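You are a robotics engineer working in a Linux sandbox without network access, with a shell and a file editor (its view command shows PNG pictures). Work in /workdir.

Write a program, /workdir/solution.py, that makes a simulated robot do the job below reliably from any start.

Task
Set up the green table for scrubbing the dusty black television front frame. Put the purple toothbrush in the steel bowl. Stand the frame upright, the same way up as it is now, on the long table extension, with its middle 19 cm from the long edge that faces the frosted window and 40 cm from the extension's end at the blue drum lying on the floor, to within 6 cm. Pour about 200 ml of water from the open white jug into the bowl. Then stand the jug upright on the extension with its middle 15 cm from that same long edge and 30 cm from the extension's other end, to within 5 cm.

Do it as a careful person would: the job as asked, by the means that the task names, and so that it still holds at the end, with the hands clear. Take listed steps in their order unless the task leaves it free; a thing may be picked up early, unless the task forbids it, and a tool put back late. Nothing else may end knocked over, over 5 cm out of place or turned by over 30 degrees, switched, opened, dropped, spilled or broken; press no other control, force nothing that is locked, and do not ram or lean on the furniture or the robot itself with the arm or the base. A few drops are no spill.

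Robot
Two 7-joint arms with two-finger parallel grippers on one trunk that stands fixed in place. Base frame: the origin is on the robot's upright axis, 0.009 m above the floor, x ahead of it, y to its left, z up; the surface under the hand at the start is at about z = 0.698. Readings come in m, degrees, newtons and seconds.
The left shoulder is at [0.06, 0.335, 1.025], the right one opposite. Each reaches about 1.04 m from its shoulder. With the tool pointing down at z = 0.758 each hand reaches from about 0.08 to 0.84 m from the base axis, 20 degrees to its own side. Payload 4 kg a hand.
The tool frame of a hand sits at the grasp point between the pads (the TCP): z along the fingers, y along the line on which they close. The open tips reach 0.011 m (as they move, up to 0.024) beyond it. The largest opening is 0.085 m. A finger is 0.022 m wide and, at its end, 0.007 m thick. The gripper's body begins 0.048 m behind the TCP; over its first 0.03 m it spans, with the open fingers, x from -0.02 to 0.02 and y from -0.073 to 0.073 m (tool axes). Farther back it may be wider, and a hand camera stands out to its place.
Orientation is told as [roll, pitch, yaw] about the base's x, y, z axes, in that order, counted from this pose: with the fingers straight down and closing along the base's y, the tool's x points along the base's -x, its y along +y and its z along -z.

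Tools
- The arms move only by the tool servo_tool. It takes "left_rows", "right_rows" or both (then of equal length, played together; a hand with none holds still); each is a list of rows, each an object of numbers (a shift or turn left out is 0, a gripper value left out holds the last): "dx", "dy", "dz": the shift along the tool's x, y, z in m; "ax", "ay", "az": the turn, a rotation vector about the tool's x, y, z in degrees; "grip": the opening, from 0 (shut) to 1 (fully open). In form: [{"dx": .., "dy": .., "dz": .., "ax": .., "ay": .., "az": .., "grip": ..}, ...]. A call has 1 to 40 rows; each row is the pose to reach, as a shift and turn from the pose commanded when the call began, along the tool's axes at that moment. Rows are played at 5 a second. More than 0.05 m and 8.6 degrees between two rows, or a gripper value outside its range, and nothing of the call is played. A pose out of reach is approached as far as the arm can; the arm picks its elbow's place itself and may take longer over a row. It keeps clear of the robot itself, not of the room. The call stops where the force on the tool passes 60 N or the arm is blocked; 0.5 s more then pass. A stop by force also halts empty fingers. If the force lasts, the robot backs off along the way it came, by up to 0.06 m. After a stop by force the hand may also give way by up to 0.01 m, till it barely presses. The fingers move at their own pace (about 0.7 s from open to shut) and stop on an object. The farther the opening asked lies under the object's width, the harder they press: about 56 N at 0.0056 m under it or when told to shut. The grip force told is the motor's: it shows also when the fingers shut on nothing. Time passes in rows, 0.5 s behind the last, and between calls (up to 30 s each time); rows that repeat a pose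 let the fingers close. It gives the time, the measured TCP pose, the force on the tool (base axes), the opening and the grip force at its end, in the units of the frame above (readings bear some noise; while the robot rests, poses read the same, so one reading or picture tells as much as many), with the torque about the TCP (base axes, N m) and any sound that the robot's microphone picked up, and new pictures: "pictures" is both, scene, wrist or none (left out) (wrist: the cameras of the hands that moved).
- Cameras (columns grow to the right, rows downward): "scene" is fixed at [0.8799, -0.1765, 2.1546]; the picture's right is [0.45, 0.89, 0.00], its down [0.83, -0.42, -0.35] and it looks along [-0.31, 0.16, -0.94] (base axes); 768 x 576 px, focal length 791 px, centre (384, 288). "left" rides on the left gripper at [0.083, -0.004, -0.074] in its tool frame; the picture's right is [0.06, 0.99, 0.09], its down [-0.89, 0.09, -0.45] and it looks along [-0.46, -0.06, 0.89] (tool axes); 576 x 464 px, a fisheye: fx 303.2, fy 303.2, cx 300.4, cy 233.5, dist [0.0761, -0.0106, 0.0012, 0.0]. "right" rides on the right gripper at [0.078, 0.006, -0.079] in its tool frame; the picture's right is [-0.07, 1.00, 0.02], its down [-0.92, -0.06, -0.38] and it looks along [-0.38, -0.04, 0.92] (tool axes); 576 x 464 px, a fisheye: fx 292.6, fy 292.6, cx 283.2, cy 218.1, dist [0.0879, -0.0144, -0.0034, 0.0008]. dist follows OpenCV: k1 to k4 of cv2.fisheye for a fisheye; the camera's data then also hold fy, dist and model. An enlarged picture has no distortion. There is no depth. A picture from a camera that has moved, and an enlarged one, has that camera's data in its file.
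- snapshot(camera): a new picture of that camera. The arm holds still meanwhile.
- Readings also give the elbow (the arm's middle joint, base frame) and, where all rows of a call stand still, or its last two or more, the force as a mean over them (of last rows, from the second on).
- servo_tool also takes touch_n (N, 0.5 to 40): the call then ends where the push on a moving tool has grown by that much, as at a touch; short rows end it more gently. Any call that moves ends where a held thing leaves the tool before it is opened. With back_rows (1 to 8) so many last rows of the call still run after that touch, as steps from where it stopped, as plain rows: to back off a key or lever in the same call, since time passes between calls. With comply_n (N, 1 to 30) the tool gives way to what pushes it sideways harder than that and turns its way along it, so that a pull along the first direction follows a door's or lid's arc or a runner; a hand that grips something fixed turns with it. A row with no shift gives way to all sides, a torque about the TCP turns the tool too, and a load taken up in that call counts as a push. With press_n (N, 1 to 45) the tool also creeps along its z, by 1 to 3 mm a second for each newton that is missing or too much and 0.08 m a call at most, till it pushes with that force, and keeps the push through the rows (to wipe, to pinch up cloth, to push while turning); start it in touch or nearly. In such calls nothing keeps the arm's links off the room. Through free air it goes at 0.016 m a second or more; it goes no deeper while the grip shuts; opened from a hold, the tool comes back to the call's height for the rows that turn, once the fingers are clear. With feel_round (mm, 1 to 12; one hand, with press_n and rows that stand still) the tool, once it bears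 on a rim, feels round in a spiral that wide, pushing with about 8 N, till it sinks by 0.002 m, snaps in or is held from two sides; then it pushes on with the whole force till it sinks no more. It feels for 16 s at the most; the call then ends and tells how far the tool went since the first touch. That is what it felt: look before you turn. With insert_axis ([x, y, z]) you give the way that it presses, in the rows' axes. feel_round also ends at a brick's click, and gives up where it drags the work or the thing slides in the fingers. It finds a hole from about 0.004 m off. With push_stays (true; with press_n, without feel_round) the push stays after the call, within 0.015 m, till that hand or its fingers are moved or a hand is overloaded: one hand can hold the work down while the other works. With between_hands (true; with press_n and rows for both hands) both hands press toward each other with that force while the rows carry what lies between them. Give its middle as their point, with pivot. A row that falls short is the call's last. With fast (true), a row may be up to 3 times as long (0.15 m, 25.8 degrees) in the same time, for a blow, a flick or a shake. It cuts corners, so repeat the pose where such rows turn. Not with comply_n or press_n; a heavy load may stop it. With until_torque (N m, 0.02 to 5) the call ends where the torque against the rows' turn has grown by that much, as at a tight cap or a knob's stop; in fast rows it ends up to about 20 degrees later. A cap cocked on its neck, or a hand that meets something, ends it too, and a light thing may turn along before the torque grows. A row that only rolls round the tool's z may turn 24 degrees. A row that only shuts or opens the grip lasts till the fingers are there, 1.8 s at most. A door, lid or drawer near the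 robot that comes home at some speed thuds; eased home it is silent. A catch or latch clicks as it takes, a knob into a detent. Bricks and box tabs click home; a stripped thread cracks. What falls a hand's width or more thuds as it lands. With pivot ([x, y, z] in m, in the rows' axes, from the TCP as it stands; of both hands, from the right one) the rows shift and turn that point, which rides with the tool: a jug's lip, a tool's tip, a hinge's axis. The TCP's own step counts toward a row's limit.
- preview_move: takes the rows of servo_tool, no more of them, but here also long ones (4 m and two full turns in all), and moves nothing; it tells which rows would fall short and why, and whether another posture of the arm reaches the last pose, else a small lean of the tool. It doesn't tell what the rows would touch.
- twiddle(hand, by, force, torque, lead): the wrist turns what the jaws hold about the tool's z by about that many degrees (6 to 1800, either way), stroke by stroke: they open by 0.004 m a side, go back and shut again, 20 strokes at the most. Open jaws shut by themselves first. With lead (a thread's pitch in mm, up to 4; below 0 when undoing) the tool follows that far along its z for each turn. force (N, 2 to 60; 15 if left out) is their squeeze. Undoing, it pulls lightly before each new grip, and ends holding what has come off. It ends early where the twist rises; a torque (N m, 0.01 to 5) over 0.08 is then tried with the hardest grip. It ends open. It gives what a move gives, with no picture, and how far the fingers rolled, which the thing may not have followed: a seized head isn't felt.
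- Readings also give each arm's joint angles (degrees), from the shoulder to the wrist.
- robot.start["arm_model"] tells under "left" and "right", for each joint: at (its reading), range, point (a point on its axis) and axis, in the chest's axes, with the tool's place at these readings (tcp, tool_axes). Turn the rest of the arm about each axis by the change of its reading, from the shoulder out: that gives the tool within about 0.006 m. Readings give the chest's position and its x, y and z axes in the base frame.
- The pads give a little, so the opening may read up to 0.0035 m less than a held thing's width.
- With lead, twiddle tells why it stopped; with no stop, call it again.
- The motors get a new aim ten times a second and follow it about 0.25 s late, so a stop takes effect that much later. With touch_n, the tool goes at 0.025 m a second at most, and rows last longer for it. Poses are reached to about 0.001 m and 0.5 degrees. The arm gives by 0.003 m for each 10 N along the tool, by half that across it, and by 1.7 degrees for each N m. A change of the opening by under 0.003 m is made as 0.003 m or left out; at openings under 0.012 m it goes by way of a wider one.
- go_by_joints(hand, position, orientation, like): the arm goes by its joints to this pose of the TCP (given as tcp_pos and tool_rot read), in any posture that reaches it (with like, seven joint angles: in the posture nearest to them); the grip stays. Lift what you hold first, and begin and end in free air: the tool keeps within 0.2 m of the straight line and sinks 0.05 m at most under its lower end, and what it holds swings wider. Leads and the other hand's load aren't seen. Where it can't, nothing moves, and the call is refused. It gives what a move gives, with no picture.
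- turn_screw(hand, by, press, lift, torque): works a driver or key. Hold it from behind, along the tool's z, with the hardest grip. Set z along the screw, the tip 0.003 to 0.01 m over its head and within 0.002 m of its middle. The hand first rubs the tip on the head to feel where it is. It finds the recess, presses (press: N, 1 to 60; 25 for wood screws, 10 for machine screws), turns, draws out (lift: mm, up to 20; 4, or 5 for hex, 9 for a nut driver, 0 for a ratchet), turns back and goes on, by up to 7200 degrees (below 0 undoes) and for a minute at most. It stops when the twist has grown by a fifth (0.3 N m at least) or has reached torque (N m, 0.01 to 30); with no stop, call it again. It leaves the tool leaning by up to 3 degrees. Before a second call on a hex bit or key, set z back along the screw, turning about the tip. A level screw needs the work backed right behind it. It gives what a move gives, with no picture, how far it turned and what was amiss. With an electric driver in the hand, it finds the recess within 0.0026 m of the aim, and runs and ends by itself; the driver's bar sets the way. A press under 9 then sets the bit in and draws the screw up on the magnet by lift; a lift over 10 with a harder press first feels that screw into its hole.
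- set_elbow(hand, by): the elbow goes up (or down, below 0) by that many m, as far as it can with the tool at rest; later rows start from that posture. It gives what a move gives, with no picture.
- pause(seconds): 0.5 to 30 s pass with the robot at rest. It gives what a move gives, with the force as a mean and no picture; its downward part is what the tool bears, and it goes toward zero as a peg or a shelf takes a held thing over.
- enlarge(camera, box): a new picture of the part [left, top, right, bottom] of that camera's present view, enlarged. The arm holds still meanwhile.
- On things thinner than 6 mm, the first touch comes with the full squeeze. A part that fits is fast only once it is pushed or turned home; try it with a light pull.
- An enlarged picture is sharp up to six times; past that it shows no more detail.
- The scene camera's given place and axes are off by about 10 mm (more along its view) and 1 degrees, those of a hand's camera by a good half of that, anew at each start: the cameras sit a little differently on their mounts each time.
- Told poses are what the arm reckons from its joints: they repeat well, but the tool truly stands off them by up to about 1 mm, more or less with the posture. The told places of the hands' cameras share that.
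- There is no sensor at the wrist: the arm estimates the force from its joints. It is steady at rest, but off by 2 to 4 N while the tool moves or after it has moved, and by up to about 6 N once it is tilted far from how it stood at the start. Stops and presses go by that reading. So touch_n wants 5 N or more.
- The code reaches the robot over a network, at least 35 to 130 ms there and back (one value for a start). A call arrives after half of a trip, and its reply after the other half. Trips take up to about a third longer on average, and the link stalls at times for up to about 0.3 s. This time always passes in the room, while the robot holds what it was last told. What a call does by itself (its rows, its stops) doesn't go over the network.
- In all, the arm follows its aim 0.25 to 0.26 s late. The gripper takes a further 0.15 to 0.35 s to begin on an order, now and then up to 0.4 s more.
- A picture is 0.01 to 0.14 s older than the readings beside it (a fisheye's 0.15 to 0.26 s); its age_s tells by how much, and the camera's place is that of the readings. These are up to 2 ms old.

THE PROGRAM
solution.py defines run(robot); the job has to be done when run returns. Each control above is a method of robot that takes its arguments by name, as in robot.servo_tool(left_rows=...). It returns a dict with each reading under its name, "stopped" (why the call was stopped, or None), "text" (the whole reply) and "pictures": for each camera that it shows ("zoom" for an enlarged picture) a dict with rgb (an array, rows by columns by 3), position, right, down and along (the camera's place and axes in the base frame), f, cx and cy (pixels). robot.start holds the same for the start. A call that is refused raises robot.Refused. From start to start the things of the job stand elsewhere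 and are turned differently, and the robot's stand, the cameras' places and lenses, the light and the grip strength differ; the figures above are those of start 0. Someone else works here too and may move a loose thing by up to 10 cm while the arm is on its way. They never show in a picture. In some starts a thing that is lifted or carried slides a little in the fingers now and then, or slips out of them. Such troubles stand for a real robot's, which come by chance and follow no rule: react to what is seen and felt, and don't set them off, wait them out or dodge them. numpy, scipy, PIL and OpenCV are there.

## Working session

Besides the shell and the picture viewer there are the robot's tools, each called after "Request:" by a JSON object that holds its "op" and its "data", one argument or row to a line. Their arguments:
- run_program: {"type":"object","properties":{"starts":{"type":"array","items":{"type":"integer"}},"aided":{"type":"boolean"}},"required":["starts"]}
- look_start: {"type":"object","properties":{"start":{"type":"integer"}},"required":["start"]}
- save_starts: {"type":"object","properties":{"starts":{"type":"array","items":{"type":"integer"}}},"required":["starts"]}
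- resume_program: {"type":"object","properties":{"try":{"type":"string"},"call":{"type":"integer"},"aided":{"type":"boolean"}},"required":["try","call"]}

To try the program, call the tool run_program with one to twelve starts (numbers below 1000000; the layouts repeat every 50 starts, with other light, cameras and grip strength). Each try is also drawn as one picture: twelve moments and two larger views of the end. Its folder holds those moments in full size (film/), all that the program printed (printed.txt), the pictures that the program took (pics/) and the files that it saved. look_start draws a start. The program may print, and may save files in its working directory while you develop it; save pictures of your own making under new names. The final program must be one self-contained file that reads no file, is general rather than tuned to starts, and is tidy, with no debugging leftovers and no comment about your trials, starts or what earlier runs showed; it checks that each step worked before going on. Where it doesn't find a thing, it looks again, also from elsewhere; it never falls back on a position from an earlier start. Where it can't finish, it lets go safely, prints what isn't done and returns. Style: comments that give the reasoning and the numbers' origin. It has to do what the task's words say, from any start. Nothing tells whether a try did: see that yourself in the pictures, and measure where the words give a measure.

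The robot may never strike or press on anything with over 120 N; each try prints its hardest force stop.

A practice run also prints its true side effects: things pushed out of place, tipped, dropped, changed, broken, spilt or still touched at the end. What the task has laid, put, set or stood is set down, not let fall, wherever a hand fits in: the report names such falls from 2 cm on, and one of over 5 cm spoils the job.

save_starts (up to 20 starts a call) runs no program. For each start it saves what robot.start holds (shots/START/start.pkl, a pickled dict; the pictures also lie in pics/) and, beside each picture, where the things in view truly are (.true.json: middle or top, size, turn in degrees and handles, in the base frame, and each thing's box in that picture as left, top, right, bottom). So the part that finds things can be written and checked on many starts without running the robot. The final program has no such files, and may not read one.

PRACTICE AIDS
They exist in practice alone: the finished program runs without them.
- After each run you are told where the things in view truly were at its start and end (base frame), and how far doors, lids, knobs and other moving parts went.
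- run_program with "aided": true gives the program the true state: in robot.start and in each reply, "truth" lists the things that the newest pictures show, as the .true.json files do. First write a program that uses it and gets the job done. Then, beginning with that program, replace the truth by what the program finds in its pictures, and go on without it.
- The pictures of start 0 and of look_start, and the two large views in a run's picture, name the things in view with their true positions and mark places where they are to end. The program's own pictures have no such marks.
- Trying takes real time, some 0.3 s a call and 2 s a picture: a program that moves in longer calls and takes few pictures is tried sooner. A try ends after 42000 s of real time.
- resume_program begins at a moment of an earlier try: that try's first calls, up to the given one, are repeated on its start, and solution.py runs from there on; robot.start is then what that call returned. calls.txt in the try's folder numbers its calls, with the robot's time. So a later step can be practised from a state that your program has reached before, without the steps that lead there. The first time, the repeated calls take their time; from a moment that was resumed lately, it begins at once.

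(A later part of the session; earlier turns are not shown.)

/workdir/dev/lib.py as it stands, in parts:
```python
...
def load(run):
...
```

View /tmp/a.png

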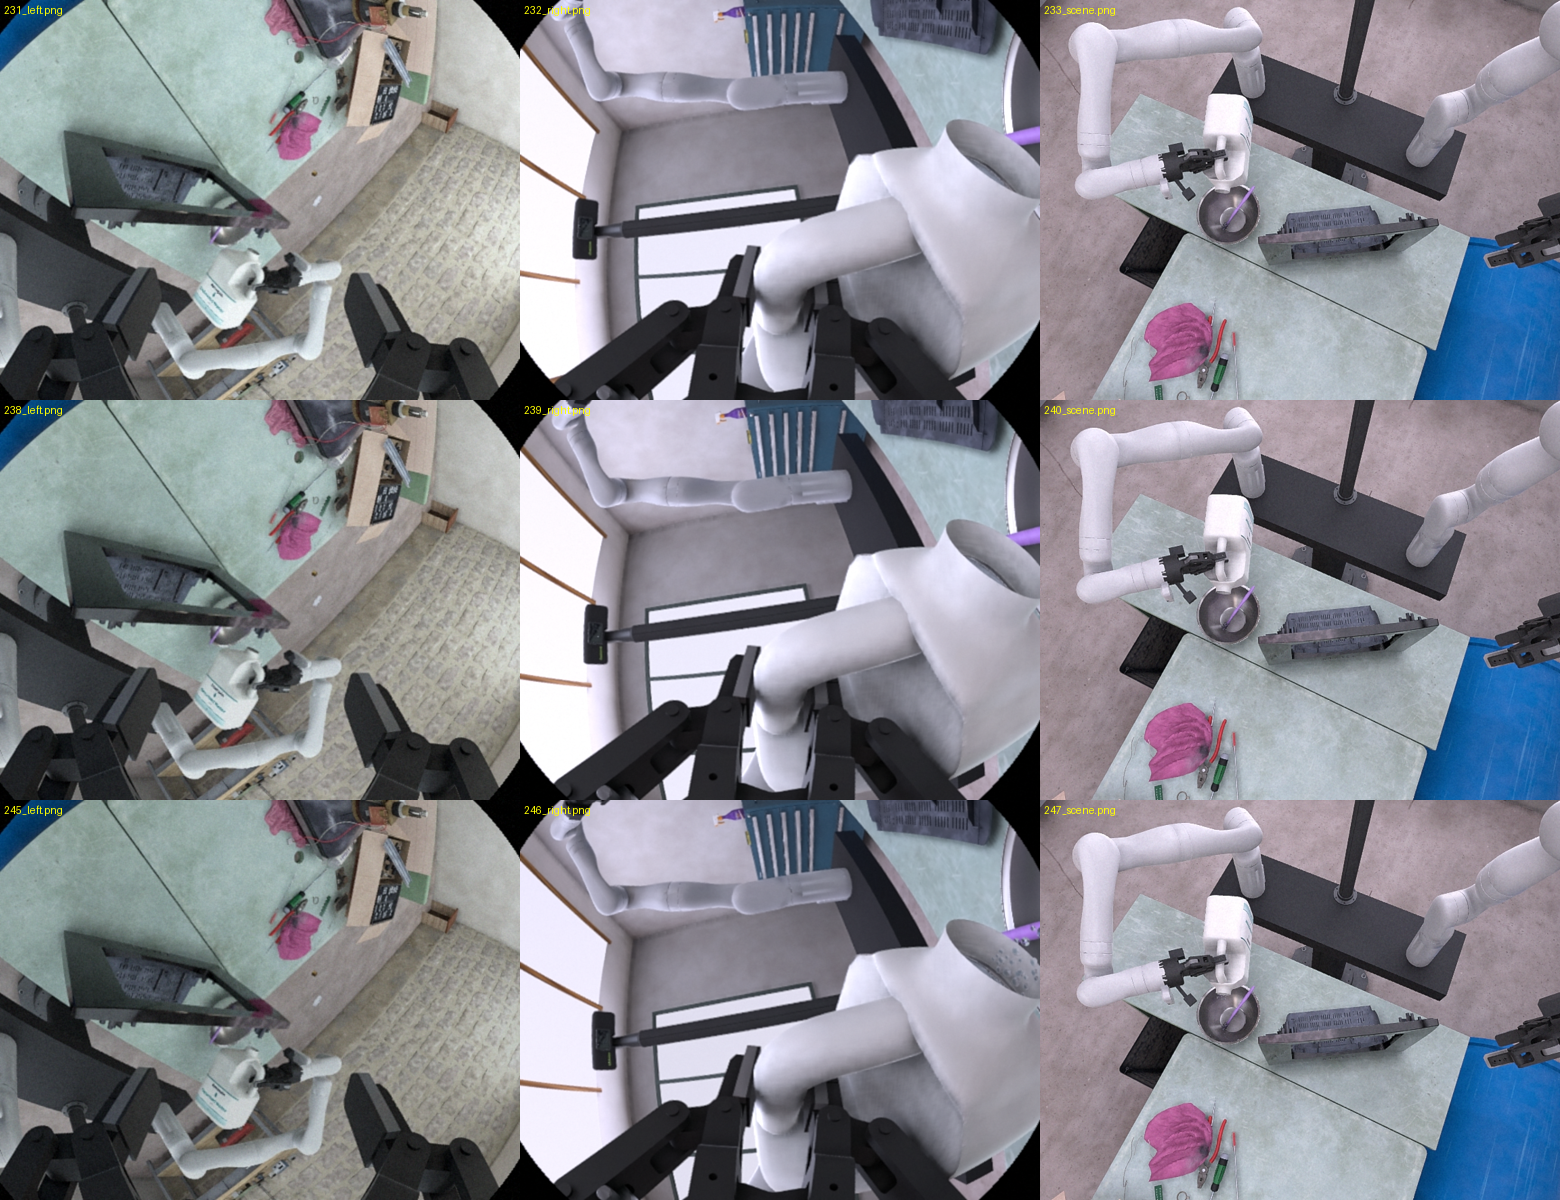

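View /tmp/b.png

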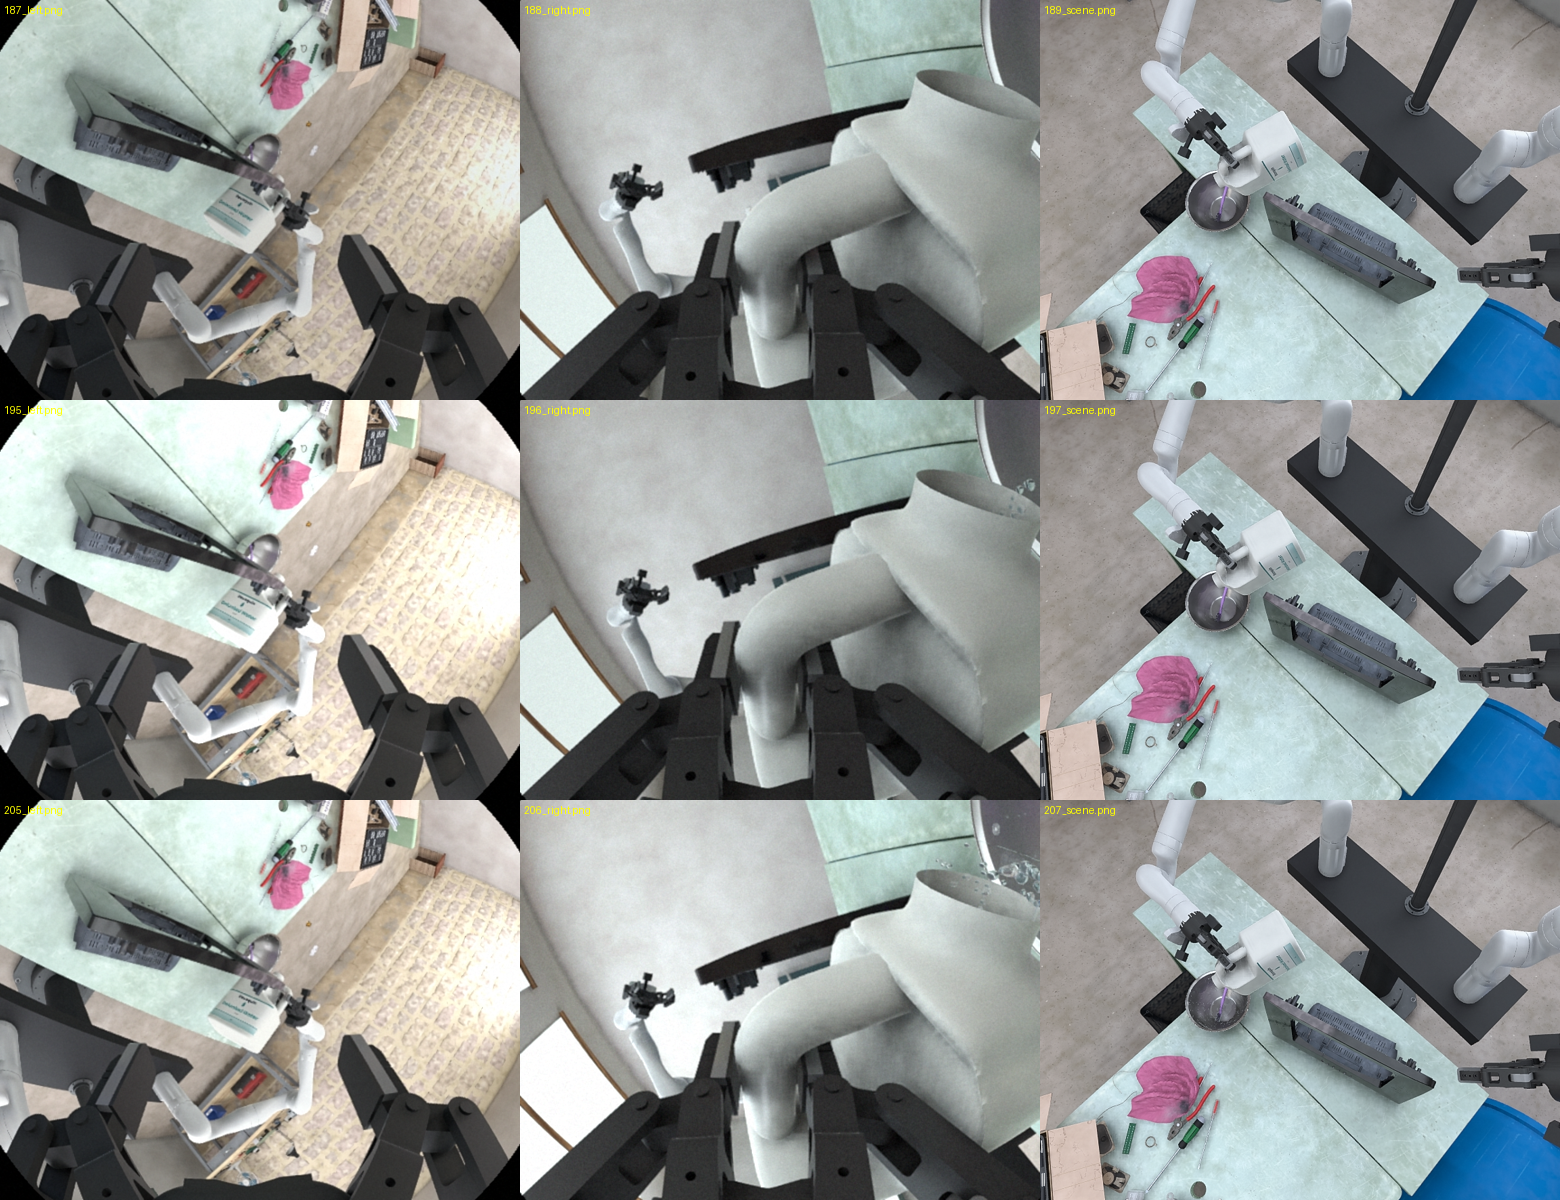

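```bash
cd /workdir && python -c "
from PIL import Image
d='runs/027_start35/pics/'
W=Image.new('RGB',(1500,1100))
for i,(r,s) in enumerate((('188','189'),('196','197'),('206','207'))):
    a=Image.open(d+r+'_right.png').convert('RGB').crop((426,0,576,180)).resize((500,600),Image.BICUBIC); W.paste(a,(i*500,0))
    b=Image.open(d+s+'_scene.png').convert('RGB').crop((200,220,340,360)).resize((500,500),Image.BICUBIC); W.paste(b,(i*500,600))
W.save('/tmp/a.png')
"; for n in 163 171 178 188 196 206; do cat runs/027_start35/pics/${n}_right.json | cut -c1-150; echo; done
```

```text
{"position": [0.6867, -0.2289, 1.0189], "right": [-0.0988, -0.1923, -0.9763], "down": [-0.8787, -0.4436, 0.1763], "along": [-0.467, 0.8754, -0.1252], 

{"position": [0.6928, -0.2274, 1.014], "right": [-0.1348, -0.1836, -0.9738], "down": [-0.8679, -0.4524, 0.2054], "along": [-0.4783, 0.8727, -0.0983], 

{"position": [0.6963, -0.2291, 1.0103], "right": [-0.1792, -0.1783, -0.9676], "down": [-0.8616, -0.4462, 0.2418], "along": [-0.4748, 0.877, -0.0737], 

{"position": [0.7005, -0.2295, 1.0036], "right": [-0.2205, -0.1653, -0.9613], "down": [-0.8498, -0.451, 0.2726], "along": [-0.4786, 0.8771, -0.041], "

{"position": [0.7077, -0.2316, 1.0], "right": [-0.2665, -0.1654, -0.9495], "down": [-0.8349, -0.4527, 0.3132], "along": [-0.4817, 0.8762, -0.0175], "f

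{"position": [0.7117, -0.2326, 0.9946], "right": [-0.3008, -0.1574, -0.9407], "down": [-0.8229, -0.4556, 0.3393], "along": [-0.482, 0.8761, 0.0076], "
```

View /tmp/a.png

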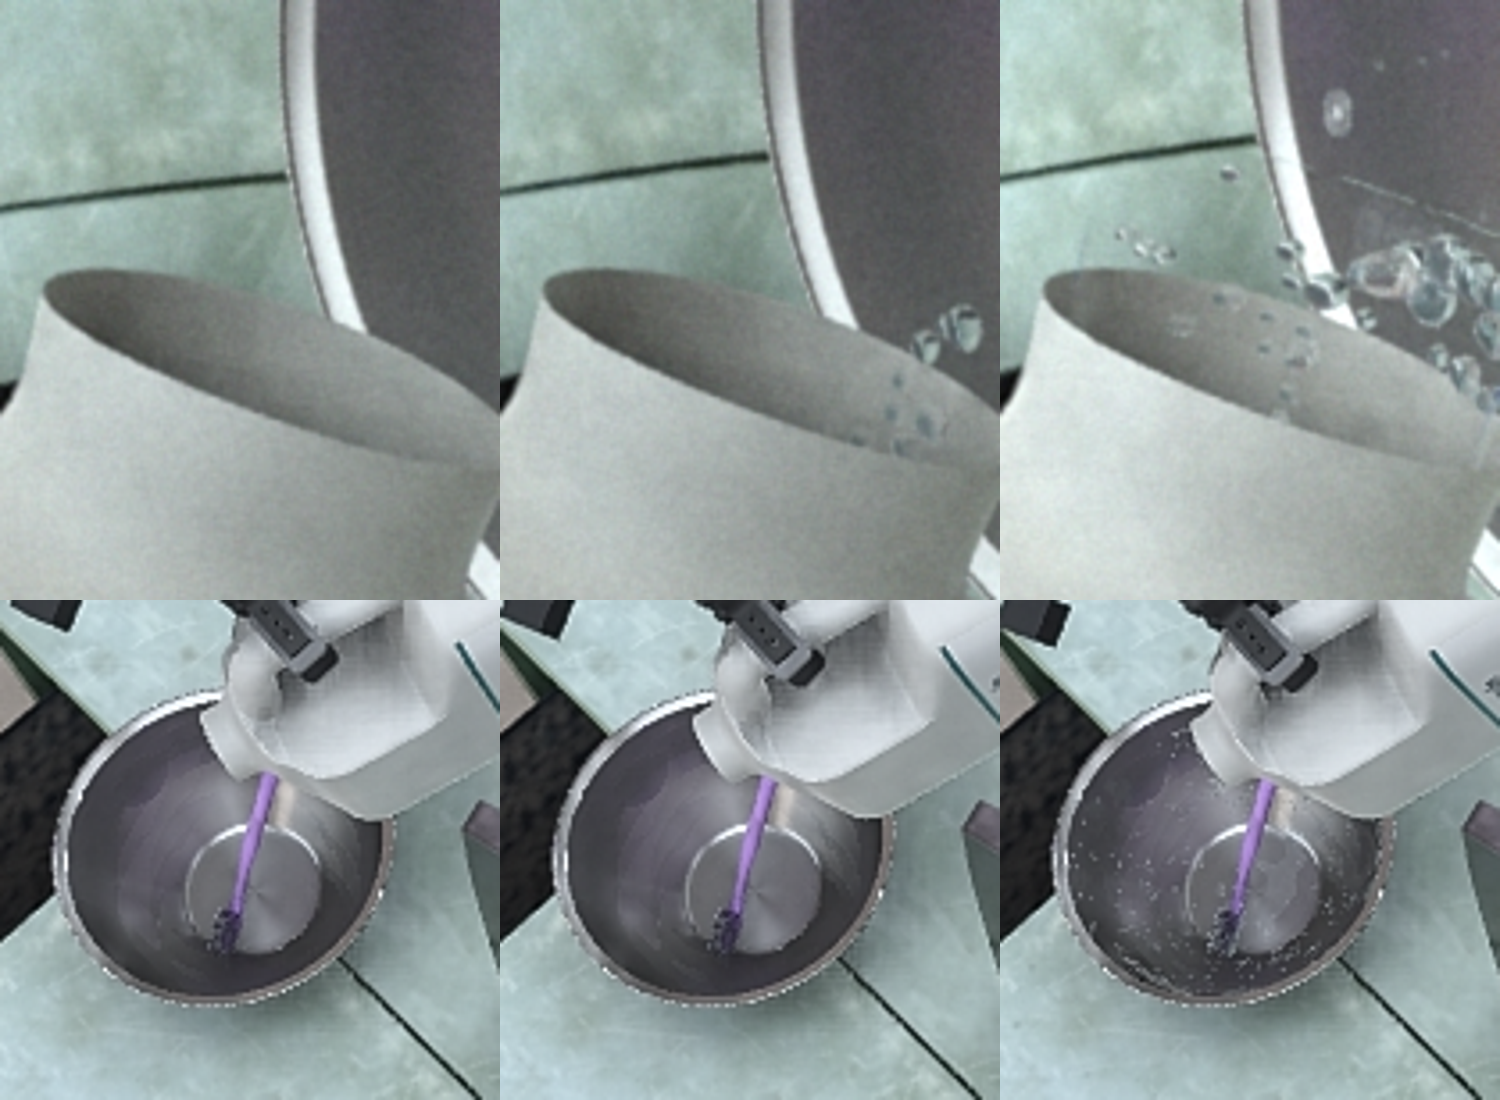

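```bash
cd /workdir && cat > dev/ends.py <<'EOF'
import sys,glob
from PIL import Image
ds=sorted(d for p in sys.argv[2:] for d in glob.glob('runs/'+p) if glob.glob(d+'/film.png'))
W=Image.new('RGB',(1280,400*len(ds)))
for i,d in enumerate(ds): W.paste(Image.open(d+'/film.png').convert('RGB').crop((0,600,1280,1000)),(0,400*i))
W.save(sys.argv[1]); print(ds)
EOF
python dev/ends.py /tmp/a.png '027_start3[134]'
cat > dev/meas.py <<'EOF'
import numpy as np,sys
# start, ext top xy, ext yaw, frame xy, jug xy
rows=[l.split() for l in open('dev/meas.txt') if l.strip()]
for r in rows:
    s=r[0]; ex,ey,yaw,fx,fy,jx,jy=map(float,r[1:])
    a=np.radians(yaw); along=-np.array([np.cos(a),np.sin(a)]); across=np.array([along[1],-along[0]]); top=np.array([ex,ey]); out=[]
    for sc in (.98,1,1.02):
        L,w=1.28*sc,.37*sc
        f=top+(.19-w/2)*across+(L/2-.4)*along; j=top+(.15-w/2)*across+(.3-L/2)*along
        out.append((np.linalg.norm(f-[fx,fy]),np.linalg.norm(j-[jx,jy])))
    out=100*np.array(out); print(s,'frame %.1f (<=%.1f) cm  jug %.1f (<=%.1f) cm'%(out[1,0],out[:,0].max(),out[1,1],out[:,1].max()))
EOF
cat > dev/meas.txt <<'EOF'
30 .421 -.037 -85 .394 .214 .41 -.397
31 .505 -.025 -85 .482 .221 .499 -.382
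33 .495 -.002 -90 .494 .255 .46 -.37
34 .433 -.093 -93 .444 .148 .379 -.439
EOF
python dev/meas.py
```

```text
['runs/027_start31', 'runs/027_start33', 'runs/027_start34']
30 frame 1.6 (<=2.9) cm  jug 1.9 (<=3.2) cm
31 frame 1.0 (<=2.2) cm  jug 1.5 (<=2.9) cm
33 frame 1.8 (<=3.1) cm  jug 2.8 (<=4.1) cm
34 frame 0.7 (<=1.7) cm  jug 0.8 (<=2.2) cm
```

View /tmp/a.png

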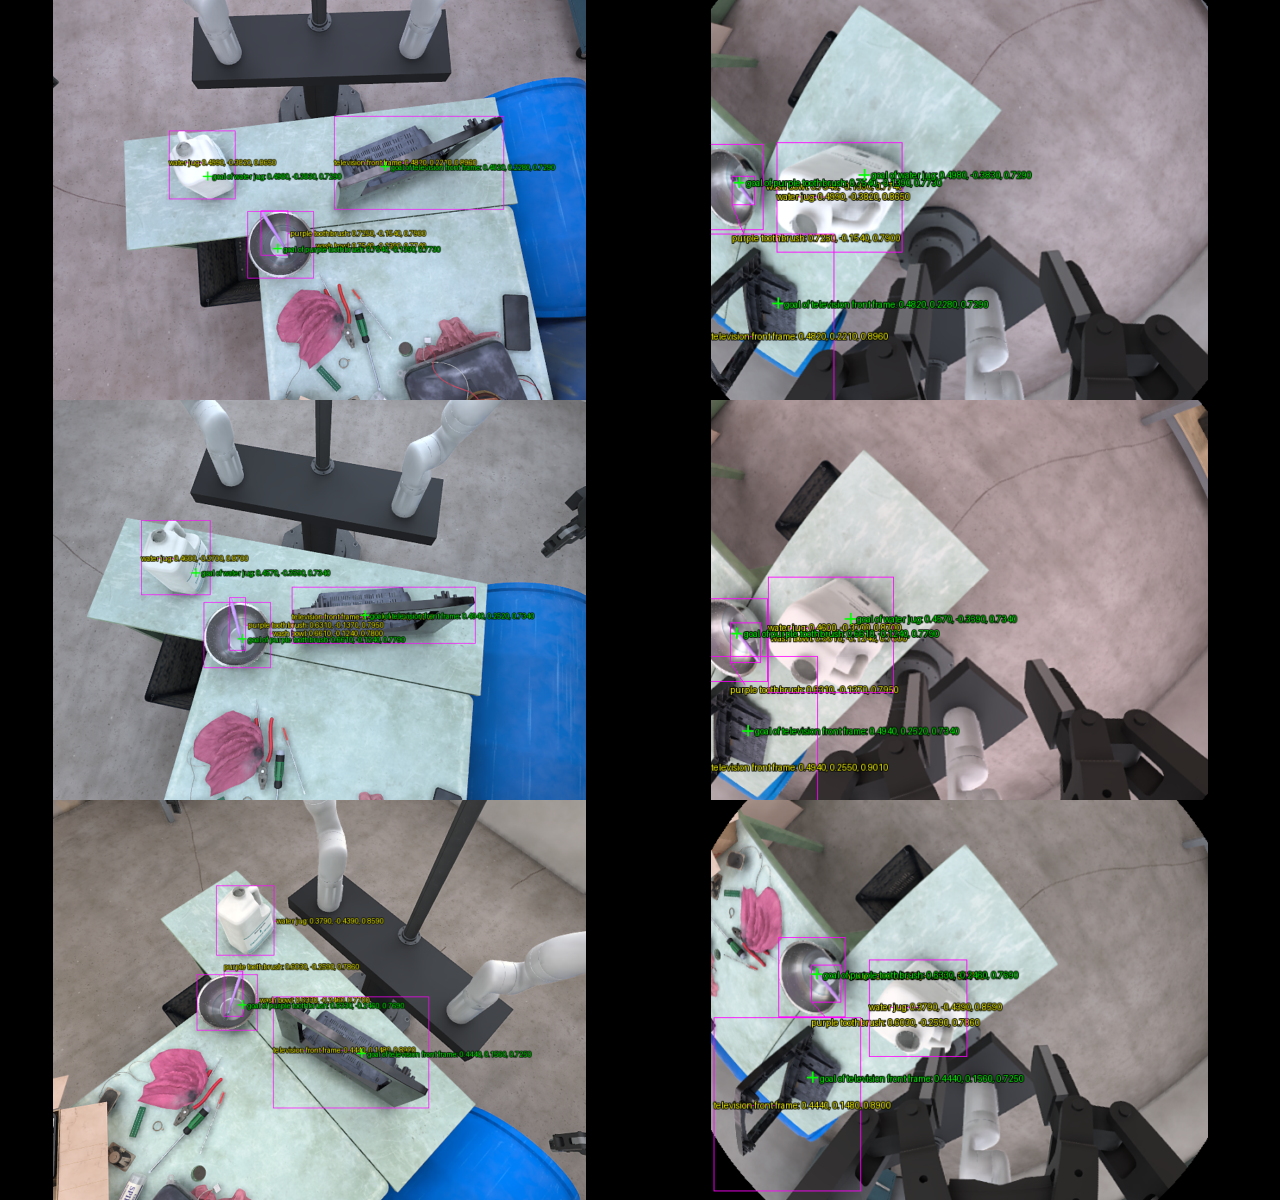

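```bash
cd /workdir && cat > dev/bowls.py <<'EOF'
import sys,glob,json,numpy as np
from PIL import Image,ImageDraw
# args: out  run:x,y,z ...
rows=sys.argv[2:]
W=Image.new('RGB',(380*len(rows),760))
for i,r in enumerate(rows):
    d,p=r.split(':'); p=np.array(list(map(float,p.split(',')))); fs=sorted(glob.glob('runs/%s/pics/*_scene.png'%d))
    for k,f in enumerate((fs[int(len(fs)*.3)],fs[-1])):
        c=json.load(open(f[:-4]+'.json')); q=p-c['position']; z=q@c['along']; u=c['cx']+c['f']*(q@c['right'])/z; v=c['cy']+c['f']*(q@c['down'])/z; h=.16*c['f']/z
        im=Image.open(f).convert('RGB').resize((380,380),Image.BICUBIC,box=(u-h,v-h,u+h,v+h)); ImageDraw.Draw(im).text((4,4),d+' '+f.split('/')[-1],fill=(255,0,0)); W.paste(im,(380*i,380*k))
W.save(sys.argv[1])
EOF
python dev/bowls.py /tmp/a.png 027_start30:.678,-.152,.782 027_start31:.754,-.139,.774 027_start33:.661,-.124,.78 027_start34:.633,-.246,.77; for s in 31 33 34; do awk '{printf "%s ", substr($4,1,2)}' runs/027_start$s/calls.txt | tail -c 260; echo; done
```

```text
e se se se se go go go go go se sn sn sn se se se se go sn sn sn se sn sn sn se sn sn sn se pa sn sn sn se pa pa pa sn sn sn se pa pa pa pa sn sn sn se pa pa pa pa sn sn sn se pa pa pa pa pa pa se pa pa pa pa pa se se sn sn sn se se se se go go go go sn sn sn 
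n se pa sn sn sn se pa pa pa pa sn sn sn se pa pa pa pa sn sn sn se pa pa pa sn sn sn se pa pa pa pa sn sn sn se pa pa pa sn sn sn se pa pa pa sn sn sn se pa pa pa pa pa pa se pa pa pa pa pa pa se pa pa pa pa pa se se sn sn sn se se se se go go go go sn sn sn 
e se se se se se go go go se sn sn sn se se se se go sn sn sn se sn sn sn se sn sn sn se pa sn sn sn se pa pa pa sn sn sn se pa pa pa pa sn sn sn se pa pa pa pa sn sn sn se pa pa pa pa pa pa se pa pa pa pa pa pa se se sn sn sn se se se se go go go go sn sn sn 
```

View /tmp/a.png

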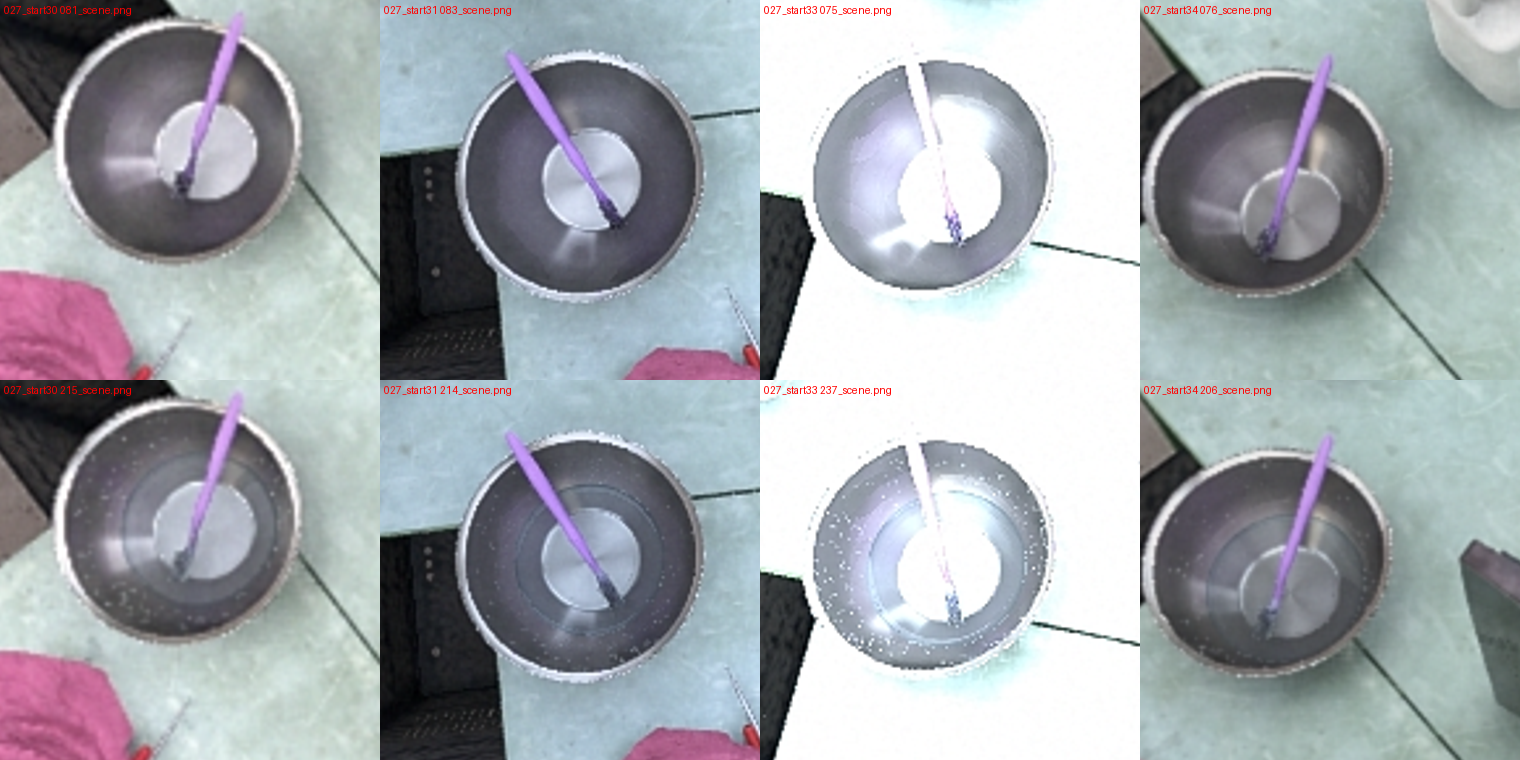

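```bash
cd /workdir && md5sum solution.py
```

```text
11af187f99d4676c794a8c31a2706ace  solution.py
```

Request:
{"op": "run_program", "data": {
  "starts": [36,37,38,39,40,41,42,43]
}}

```text
start 36: the program ran to its end; ended at 332 s after 189 calls; force stops 0; side effects: none; picture: runs/028_start36/film.png
truly, at the start (base frame, m): purple toothbrush middle [0.729, -0.072, 0.728], turned 18.0 degrees; wash bowl middle [0.537, -0.266, 0.765], turned 174.0 degrees; television front frame middle [0.743, 0.152, 0.885], turned -77.0 degrees; table extension top [0.406, -0.114, 0.72], turned -96.0 degrees; water jug middle [0.348, -0.262, 0.854], turned 74.0 degrees
truly, at the end (base frame, m): purple toothbrush middle [0.51, -0.275, 0.78], turned 18.0 degrees; wash bowl middle [0.541, -0.264, 0.765], turned 173.0 degrees; television front frame middle [0.432, 0.125, 0.885], turned -65.0 degrees; table extension top [0.406, -0.114, 0.72], turned -96.0 degrees; water jug middle [0.331, -0.456, 0.854], turned -170.0 degrees
truly, parts that move: pliers handle turns from 0 (shut) to 32 (open) degrees: 0.1 at the start, 0.1 to 0.1 on the way, 0.1 at the end; television channel up key slides from 0 (shut) to 2 (open) mm: -0 at the start, -0 to -0 on the way, -0 at the end; television channel down key slides from 0 (shut) to 2 (open) mm: -0 at the start, -0 to -0 on the way, -0 at the end; television volume up key slides from 0 (shut) to 2 (open) mm: -0 at the start, -0 to -0 on the way, -0 at the end; television volume down key slides from 0 (shut) to 2 (open) mm: -0 at the start, -0 to -0 on the way, -0 at the end; television menu key slides from 0 (shut) to 2 (open) mm: -0 at the start, -0 to -0 on the way, -0 at the end; television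 power key slides from 0 (shut) to 2 (open) mm: -0 at the start, -0 to -0 on the way, -0 at the end
All is done; about 195 ml are in the bowl.

start 37: the program ran to its end; ended at 354 s after 209 calls; force stops 0; side effects: none; picture: runs/028_start37/film.png
truly, at the start (base frame, m): purple toothbrush middle [0.792, 0.098, 0.735], turned 30.0 degrees; wash bowl middle [0.666, -0.13, 0.773], turned -84.0 degrees; television front frame middle [0.76, 0.321, 0.892], turned -66.0 degrees; table extension top [0.484, -0.007, 0.728], turned -84.0 degrees; water jug middle [0.377, -0.141, 0.862], turned -12.0 degrees
truly, at the end (base frame, m): purple toothbrush middle [0.588, -0.097, 0.788], turned 33.0 degrees; wash bowl middle [0.615, -0.08, 0.773], turned -85.0 degrees; television front frame middle [0.461, 0.226, 0.892], turned -54.0 degrees; table extension top [0.484, -0.007, 0.728], turned -84.0 degrees; water jug middle [0.477, -0.358, 0.862], turned -154.0 degrees
truly, parts that move: pliers handle turns from 0 (shut) to 32 (open) degrees: 0.1 at the start, 0.1 to 0.1 on the way, 0.1 at the end; television channel up key slides from 0 (shut) to 2 (open) mm: -0 at the start, -0 to -0 on the way, -0 at the end; television channel down key slides from 0 (shut) to 2 (open) mm: -0 at the start, -0 to -0 on the way, -0 at the end; television volume up key slides from 0 (shut) to 2 (open) mm: -0 at the start, -0 to -0 on the way, -0 at the end; television volume down key slides from 0 (shut) to 2 (open) mm: -0 at the start, -0 to -0 on the way, -0 at the end; television menu key slides from 0 (shut) to 2 (open) mm: -0 at the start, -0 to -0 on the way, -0 at the end; television power key slides from 0 (shut) to 2 (open) mm: -0 at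 the start, -0 to -0 on the way, -0 at the end
All is done; about 205 ml are in the bowl.

start 38: the program ran to its end; ended at 416 s after 252 calls; force stops 0; side effects: none; picture: runs/028_start38/film.png
truly, at the start (base frame, m): purple toothbrush middle [0.825, 0.005, 0.723], turned 20.0 degrees; wash bowl middle [0.664, -0.2, 0.76], turned -94.0 degrees; television front frame middle [0.83, 0.229, 0.88], turned -75.0 degrees; table extension top [0.504, -0.049, 0.715], turned -94.0 degrees; water jug middle [0.455, -0.273, 0.849], turned -89.0 degrees
truly, at the end (base frame, m): purple toothbrush middle [0.638, -0.21, 0.776], turned 22.0 degrees; wash bowl middle [0.668, -0.199, 0.76], turned -94.0 degrees; television front frame middle [0.522, 0.182, 0.88], turned -78.0 degrees; table extension top [0.504, -0.049, 0.715], turned -94.0 degrees; water jug middle [0.442, -0.394, 0.849], turned -164.0 degrees
truly, parts that move: pliers handle turns from 0 (shut) to 32 (open) degrees: 0.1 at the start, 0.1 to 0.1 on the way, 0.1 at the end; television channel up key slides from 0 (shut) to 2 (open) mm: -0 at the start, -0 to -0 on the way, -0 at the end; television channel down key slides from 0 (shut) to 2 (open) mm: -0 at the start, -0 to -0 on the way, -0 at the end; television volume up key slides from 0 (shut) to 2 (open) mm: -0 at the start, -0 to -0 on the way, -0 at the end; television volume down key slides from 0 (shut) to 2 (open) mm: -0 at the start, -0 to -0 on the way, -0 at the end; television menu key slides from 0 (shut) to 2 (open) mm: -0 at the start, -0 to -0 on the way, -0 at the end; television power key slides from 0 (shut) to 2 (open) mm: -0 at the start, -0 to -0 on the way, -0 at the end
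All is done; about 201 ml are in the bowl.

start 39: the program ran to its end; ended at 342 s after 191 calls; force stops 0; side effects: none; picture: runs/028_start39/film.png
truly, at the start (base frame, m): purple toothbrush middle [0.825, -0.049, 0.748], turned 20.0 degrees; wash bowl middle [0.687, -0.257, 0.785], turned 81.0 degrees; television front frame middle [0.83, 0.18, 0.907], turned -75.0 degrees; table extension top [0.498, -0.104, 0.74], turned -94.0 degrees; water jug middle [0.402, -0.227, 0.876], turned -23.0 degrees
truly, at the end (base frame, m): purple toothbrush middle [0.66, -0.267, 0.801], turned 20.0 degrees; wash bowl middle [0.691, -0.255, 0.785], turned 80.0 degrees; television front frame middle [0.51, 0.151, 0.907], turned -79.0 degrees; table extension top [0.498, -0.104, 0.74], turned -94.0 degrees; water jug middle [0.433, -0.461, 0.876], turned -171.0 degrees
truly, parts that move: pliers handle turns from 0 (shut) to 32 (open) degrees: 0.1 at the start, 0.1 to 0.1 on the way, 0.1 at the end; television channel up key slides from 0 (shut) to 2 (open) mm: -0 at the start, -0 to -0 on the way, -0 at the end; television channel down key slides from 0 (shut) to 2 (open) mm: -0 at the start, -0 to -0 on the way, -0 at the end; television volume up key slides from 0 (shut) to 2 (open) mm: -0 at the start, -0 to -0 on the way, -0 at the end; television volume down key slides from 0 (shut) to 2 (open) mm: -0 at the start, -0 to -0 on the way, -0 at the end; television menu key slides from 0 (shut) to 2 (open) mm: -0 at the start, -0 to -0 on the way, -0 at the end; television power key slides from 0 (shut) to 2 (open) mm: -0 at the start, -0 to -0 on the way, -0 at the end
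All is done; about 199 ml are in the bowl.

start 40: the program ran to its end; ended at 318 s after 185 calls; force stops 0; side effects: none; picture: runs/028_start40/film.png
truly, at the start (base frame, m): purple toothbrush middle [0.794, -0.021, 0.739], turned 18.0 degrees; wash bowl middle [0.603, -0.195, 0.777], turned 168.0 degrees; television front frame middle [0.808, 0.207, 0.898], turned -77.0 degrees; table extension top [0.466, -0.062, 0.731], turned -96.0 degrees; water jug middle [0.33, -0.141, 0.867], turned -91.0 degrees
truly, at the end (base frame, m): purple toothbrush middle [0.577, -0.2, 0.793], turned 18.0 degrees; wash bowl middle [0.608, -0.192, 0.777], turned 168.0 degrees; television front frame middle [0.503, 0.199, 0.898], turned -81.0 degrees; table extension top [0.466, -0.062, 0.731], turned -96.0 degrees; water jug middle [0.386, -0.416, 0.867], turned -173.0 degrees
truly, parts that move: pliers handle turns from 0 (shut) to 32 (open) degrees: 0.1 at the start, 0.1 to 0.1 on the way, 0.1 at the end; television channel up key slides from 0 (shut) to 2 (open) mm: -0 at the start, -0 to -0 on the way, -0 at the end; television power key slides from 0 (shut) to 2 (open) mm: -0 at the start, -0 to -0 on the way, -0 at the end; television channel down key slides from 0 (shut) to 2 (open) mm: -0 at the start, -0 to -0 on the way, -0 at the end; television volume up key slides from 0 (shut) to 2 (open) mm: -0 at the start, -0 to -0 on the way, -0 at the end; television volume down key slides from 0 (shut) to 2 (open) mm: -0 at the start, -0 to -0 on the way, -0 at the end; television menu key slides from 0 (shut) to 2 (open) mm: -0 at the start, -0 to -0 on the way, -0 at the end
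All is done; about 202 ml are in the bowl.

start 41: the program ran to its end; ended at 290 s after 150 calls; force stops 0; side effects: none; picture: runs/028_start41/film.png
truly, at the start (base frame, m): purple toothbrush middle [0.738, 0.127, 0.73], turned 28.0 degrees; wash bowl middle [0.582, -0.1, 0.768], turned -176.0 degrees; television front frame middle [0.711, 0.351, 0.887], turned -67.0 degrees; table extension top [0.427, 0.029, 0.723], turned -86.0 degrees; water jug middle [0.332, -0.105, 0.857], turned -88.0 degrees
truly, at the end (base frame, m): purple toothbrush middle [0.557, -0.114, 0.783], turned 28.0 degrees; wash bowl middle [0.585, -0.098, 0.768], turned -176.0 degrees; television front frame middle [0.398, 0.259, 0.887], turned -55.0 degrees; table extension top [0.427, 0.029, 0.723], turned -86.0 degrees; water jug middle [0.419, -0.32, 0.857], turned -168.0 degrees
truly, parts that move: pliers handle turns from 0 (shut) to 32 (open) degrees: 0.1 at the start, 0.1 to 0.1 on the way, 0.1 at the end; television channel up key slides from 0 (shut) to 2 (open) mm: -0 at the start, -0 to -0 on the way, -0 at the end; television channel down key slides from 0 (shut) to 2 (open) mm: -0 at the start, -0 to -0 on the way, -0 at the end; television volume up key slides from 0 (shut) to 2 (open) mm: -0 at the start, -0 to -0 on the way, -0 at the end; television volume down key slides from 0 (shut) to 2 (open) mm: -0 at the start, -0 to -0 on the way, -0 at the end; television menu key slides from 0 (shut) to 2 (open) mm: -0 at the start, -0 to -0 on the way, -0 at the end; television power key slides from 0 (shut) to 2 (open) mm: -0 at the start, -0 to -0 on the way, -0 at the end
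All is done; about 210 ml are in the bowl.

start 42: the program ran to its end; ended at 339 s after 195 calls; force stops 0; side effects: none; picture: runs/028_start42/film.png
truly, at the start (base frame, m): purple toothbrush middle [0.786, 0.049, 0.736], turned 24.0 degrees; wash bowl middle [0.597, -0.154, 0.773], turned 164.0 degrees; television front frame middle [0.777, 0.273, 0.893], turned -71.0 degrees; table extension top [0.469, -0.025, 0.728], turned -90.0 degrees; water jug middle [0.358, -0.159, 0.862], turned 89.0 degrees
truly, at the end (base frame, m): purple toothbrush middle [0.572, -0.165, 0.789], turned 24.0 degrees; wash bowl middle [0.601, -0.152, 0.773], turned 163.0 degrees; television front frame middle [0.469, 0.219, 0.893], turned -75.0 degrees; table extension top [0.469, -0.025, 0.728], turned -90.0 degrees; water jug middle [0.427, -0.375, 0.862], turned -154.0 degrees
truly, parts that move: pliers handle turns from 0 (shut) to 32 (open) degrees: 0.1 at the start, 0.1 to 0.1 on the way, 0.1 at the end; television channel up key slides from 0 (shut) to 2 (open) mm: -0 at the start, -0 to -0 on the way, -0 at the end; television channel down key slides from 0 (shut) to 2 (open) mm: -0 at the start, -0 to -0 on the way, -0 at the end; television volume up key slides from 0 (shut) to 2 (open) mm: -0 at the start, -0 to -0 on the way, -0 at the end; television volume down key slides from 0 (shut) to 2 (open) mm: -0 at the start, -0 to -0 on the way, -0 at the end; television menu key slides from 0 (shut) to 2 (open) mm: -0 at the start, -0 to -0 on the way, -0 at the end; television power key slides from 0 (shut) to 2 (open) mm: -0 at the start, -0 to -0 on the way, -0 at the end
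All is done; about 197 ml are in the bowl.

start 43: the program ran to its end; ended at 352 s after 197 calls; force stops 0; side effects: none; picture: runs/028_start43/film.png
truly, at the start (base frame, m): purple toothbrush middle [0.786, 0.107, 0.719], turned 27.0 degrees; wash bowl middle [0.668, -0.094, 0.756], turned 178.0 degrees; television front frame middle [0.765, 0.33, 0.876], turned -68.0 degrees; table extension top [0.473, 0.016, 0.711], turned -87.0 degrees; water jug middle [0.432, -0.179, 0.845], turned -3.0 degrees
truly, at the end (base frame, m): purple toothbrush middle [0.641, -0.106, 0.772], turned 27.0 degrees; wash bowl middle [0.67, -0.093, 0.756], turned 177.0 degrees; television front frame middle [0.465, 0.252, 0.876], turned -57.0 degrees; table extension top [0.473, 0.016, 0.711], turned -87.0 degrees; water jug middle [0.454, -0.336, 0.845], turned -155.0 degrees
truly, parts that move: pliers handle turns from 0 (shut) to 32 (open) degrees: 0.1 at the start, 0.1 to 0.1 on the way, 0.1 at the end; television channel up key slides from 0 (shut) to 2 (open) mm: -0 at the start, -0 to -0 on the way, -0 at the end; television channel down key slides from 0 (shut) to 2 (open) mm: -0 at the start, -0 to -0 on the way, -0 at the end; television volume up key slides from 0 (shut) to 2 (open) mm: -0 at the start, -0 to -0 on the way, -0 at the end; television power key slides from 0 (shut) to 2 (open) mm: -0 at the start, -0 to -0 on the way, -0 at the end; television volume down key slides from 0 (shut) to 2 (open) mm: -0 at the start, -0 to -0 on the way, -0 at the end; television menu key slides from 0 (shut) to 2 (open) mm: -0 at the start, -0 to -0 on the way, -0 at the end
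All is done; about 211 ml are in the bowl.
```

```bash
cd /workdir; cat >> dev/meas.txt <<'EOF'
36 .406 -.114 -96 .432 .125 .331 -.456
37 .484 -.007 -84 .461 .226 .477 -.358
38 .504 -.049 -94 .522 .182 .442 -.394
39 .498 -.104 -94 .51 .151 .433 -.461
40 .466 -.062 -96 .503 .199 .386 -.416
41 .427 .029 -86 .398 .259 .419 -.32
42 .469 -.025 -90 .469 .219 .427 -.375
43 .473 .016 -87 .465 .252 .454 -.336
EOF
python dev/meas.py; python dev/ends.py /tmp/a.png '028_start3*'; python dev/ends.py /tmp/b.png '028_start4*'
python dev/bowls.py /tmp/c1.png 028_start36:.541,-.264,.765 028_start37:.615,-.08,.773 028_start38:.668,-.199,.76 028_start39:.691,-.255,.785
python dev/bowls.py /tmp/c2.png 028_start40:.608,-.192,.777 028_start41:.585,-.098,.768 028_start42:.601,-.152,.773 028_start43:.67,-.093,.756
python -c "
from PIL import Image
W=Image.new('RGB',(1520,760))
for i in (0,1): W.paste(Image.open('/tmp/c%d.png'%(i+1)).crop((0,380,1520,760)),(0,380*i))
W.save('/tmp/c.png')"
for s in 36 37 38 39 40 41 42 43; do echo -n "$s: "; awk '{printf "%s", ($4=="snapshot")?"o":($4=="pause")?".":($4=="servo_tool")?"S":"j"}' runs/028_start$s/calls.txt; echo; done
```

```text
30 frame 1.6 (<=2.9) cm  jug 1.9 (<=3.2) cm
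31 frame 1.0 (<=2.2) cm  jug 1.5 (<=2.9) cm
33 frame 1.8 (<=3.1) cm  jug 2.8 (<=4.1) cm
34 frame 0.7 (<=1.7) cm  jug 0.8 (<=2.2) cm
36 frame 0.4 (<=1.5) cm  jug 0.9 (<=2.2) cm
37 frame 0.7 (<=1.9) cm  jug 1.2 (<=2.4) cm
38 frame 0.9 (<=2.1) cm  jug 0.9 (<=2.2) cm
39 frame 1.9 (<=3.2) cm  jug 2.1 (<=3.5) cm
40 frame 2.4 (<=3.6) cm  jug 2.2 (<=3.5) cm
41 frame 2.0 (<=2.6) cm  jug 0.8 (<=2.0) cm
42 frame 0.6 (<=1.9) cm  jug 1.2 (<=2.5) cm
43 frame 0.4 (<=1.7) cm  jug 1.1 (<=2.4) cm
['runs/028_start36', 'runs/028_start37', 'runs/028_start38', 'runs/028_start39']
['runs/028_start40', 'runs/028_start41', 'runs/028_start42', 'runs/028_start43']
36: ooSSjjojjojjojjjjjojjojjojjojjooojjjSoooSSSSSSSSoooSoooSSSSjjjooojjjjSoooSSSSSSSSjjjjooojjjSoooSSSSSSSSSjjjSoooSSSSjoooSoooSoooS.oooS......oooS......oooS......oooS......S...SSoooSSSSjjjjooo
37: ooSSjjojjojjojjjjojjojjojjojooojjSooojSoooSSSSSSSSoooSSSSjjooojjjjSoooSSSSSSSSjjjjooojjSoooSSSSSSSSjjjjjSoooSSSSjoooSoooSoooS.oooS....oooS...oooS....oooS...oooS......S..............S....oooS...SSoooSSSSjjjjooo
38: ooSSjjjjjjojjojjojjjjjojjjojjojjojjooojjjSoooSSSSSSSSoooSSSSjjjooojjjjSoooSSSSSSSSjjjjooojjSoooSSSSSSSSjjjjSoooSSSSjoooSoooSoooS.oooS......oooS......oooS......oooS...oooS...oooS......oooS....oooS...oooS...oooS......oooS......S......S...SSoooSSSSjjjjooo
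39: ooSSjjojjojjojjjjojjojjojjojooojjSoooSSSSSSSSoooSSSSjooojjjjjjSoooSSSSSSSSjjjjjjooojjjjSoooSSSSSSSSjjjjSoooSSSSjoooSoooSoooS.oooS......S......oooS....oooS......S..............SSoooSSSSjjjjooo
40: ooSSjjojjjojjojjjjojjojjojjojjooojjjSoooSSSSSSSSoooSSSSjjjooojjjjSoooSSSSSSSSjjjjooojjSoooSSSSSSSSjjjSoooSSSSjoooSoooSoooS.oooS...oooS...oooS....oooS......S......S......SSoooSSSSjjjjooo
41: ooSSjjojjojjojjjjojjojjojjojooojjSoooSSSSSSSSoooSSSSjjooojjjSoooSSSSSSSSjjjjooojjSoooSSSSSSSSjjjjSoooSSSSjoooSoooSoooS.oooS...oooS....SSoooSSSSjjjjooo
42: ooSSjjojjojjojjjjojjojjojjoooojjSoooSSSSSSSSoooSSSSjjooojjjjSoooSSSSSSSSjjjooojjjjSoooSSSSSSSSjjjjjSoooSSSSjoooSoooSoooS.oooS......oooS...oooS...oooS......oooS......S......S......SSoooSSSSjjjjooo
43: ooSSjjojjojjojjjjojjojjojjojooojjjSoooSSSSSSSSoooSSSSjjjooojjjjSoooSSSSSSSSjjjjooojjSoooSSSSSSSSjjjjjSoooSSSSjoooSoooSoooS.oooS......oooS......oooS......S......oooS......S......S...SSoooSSSSjjjjooo
```

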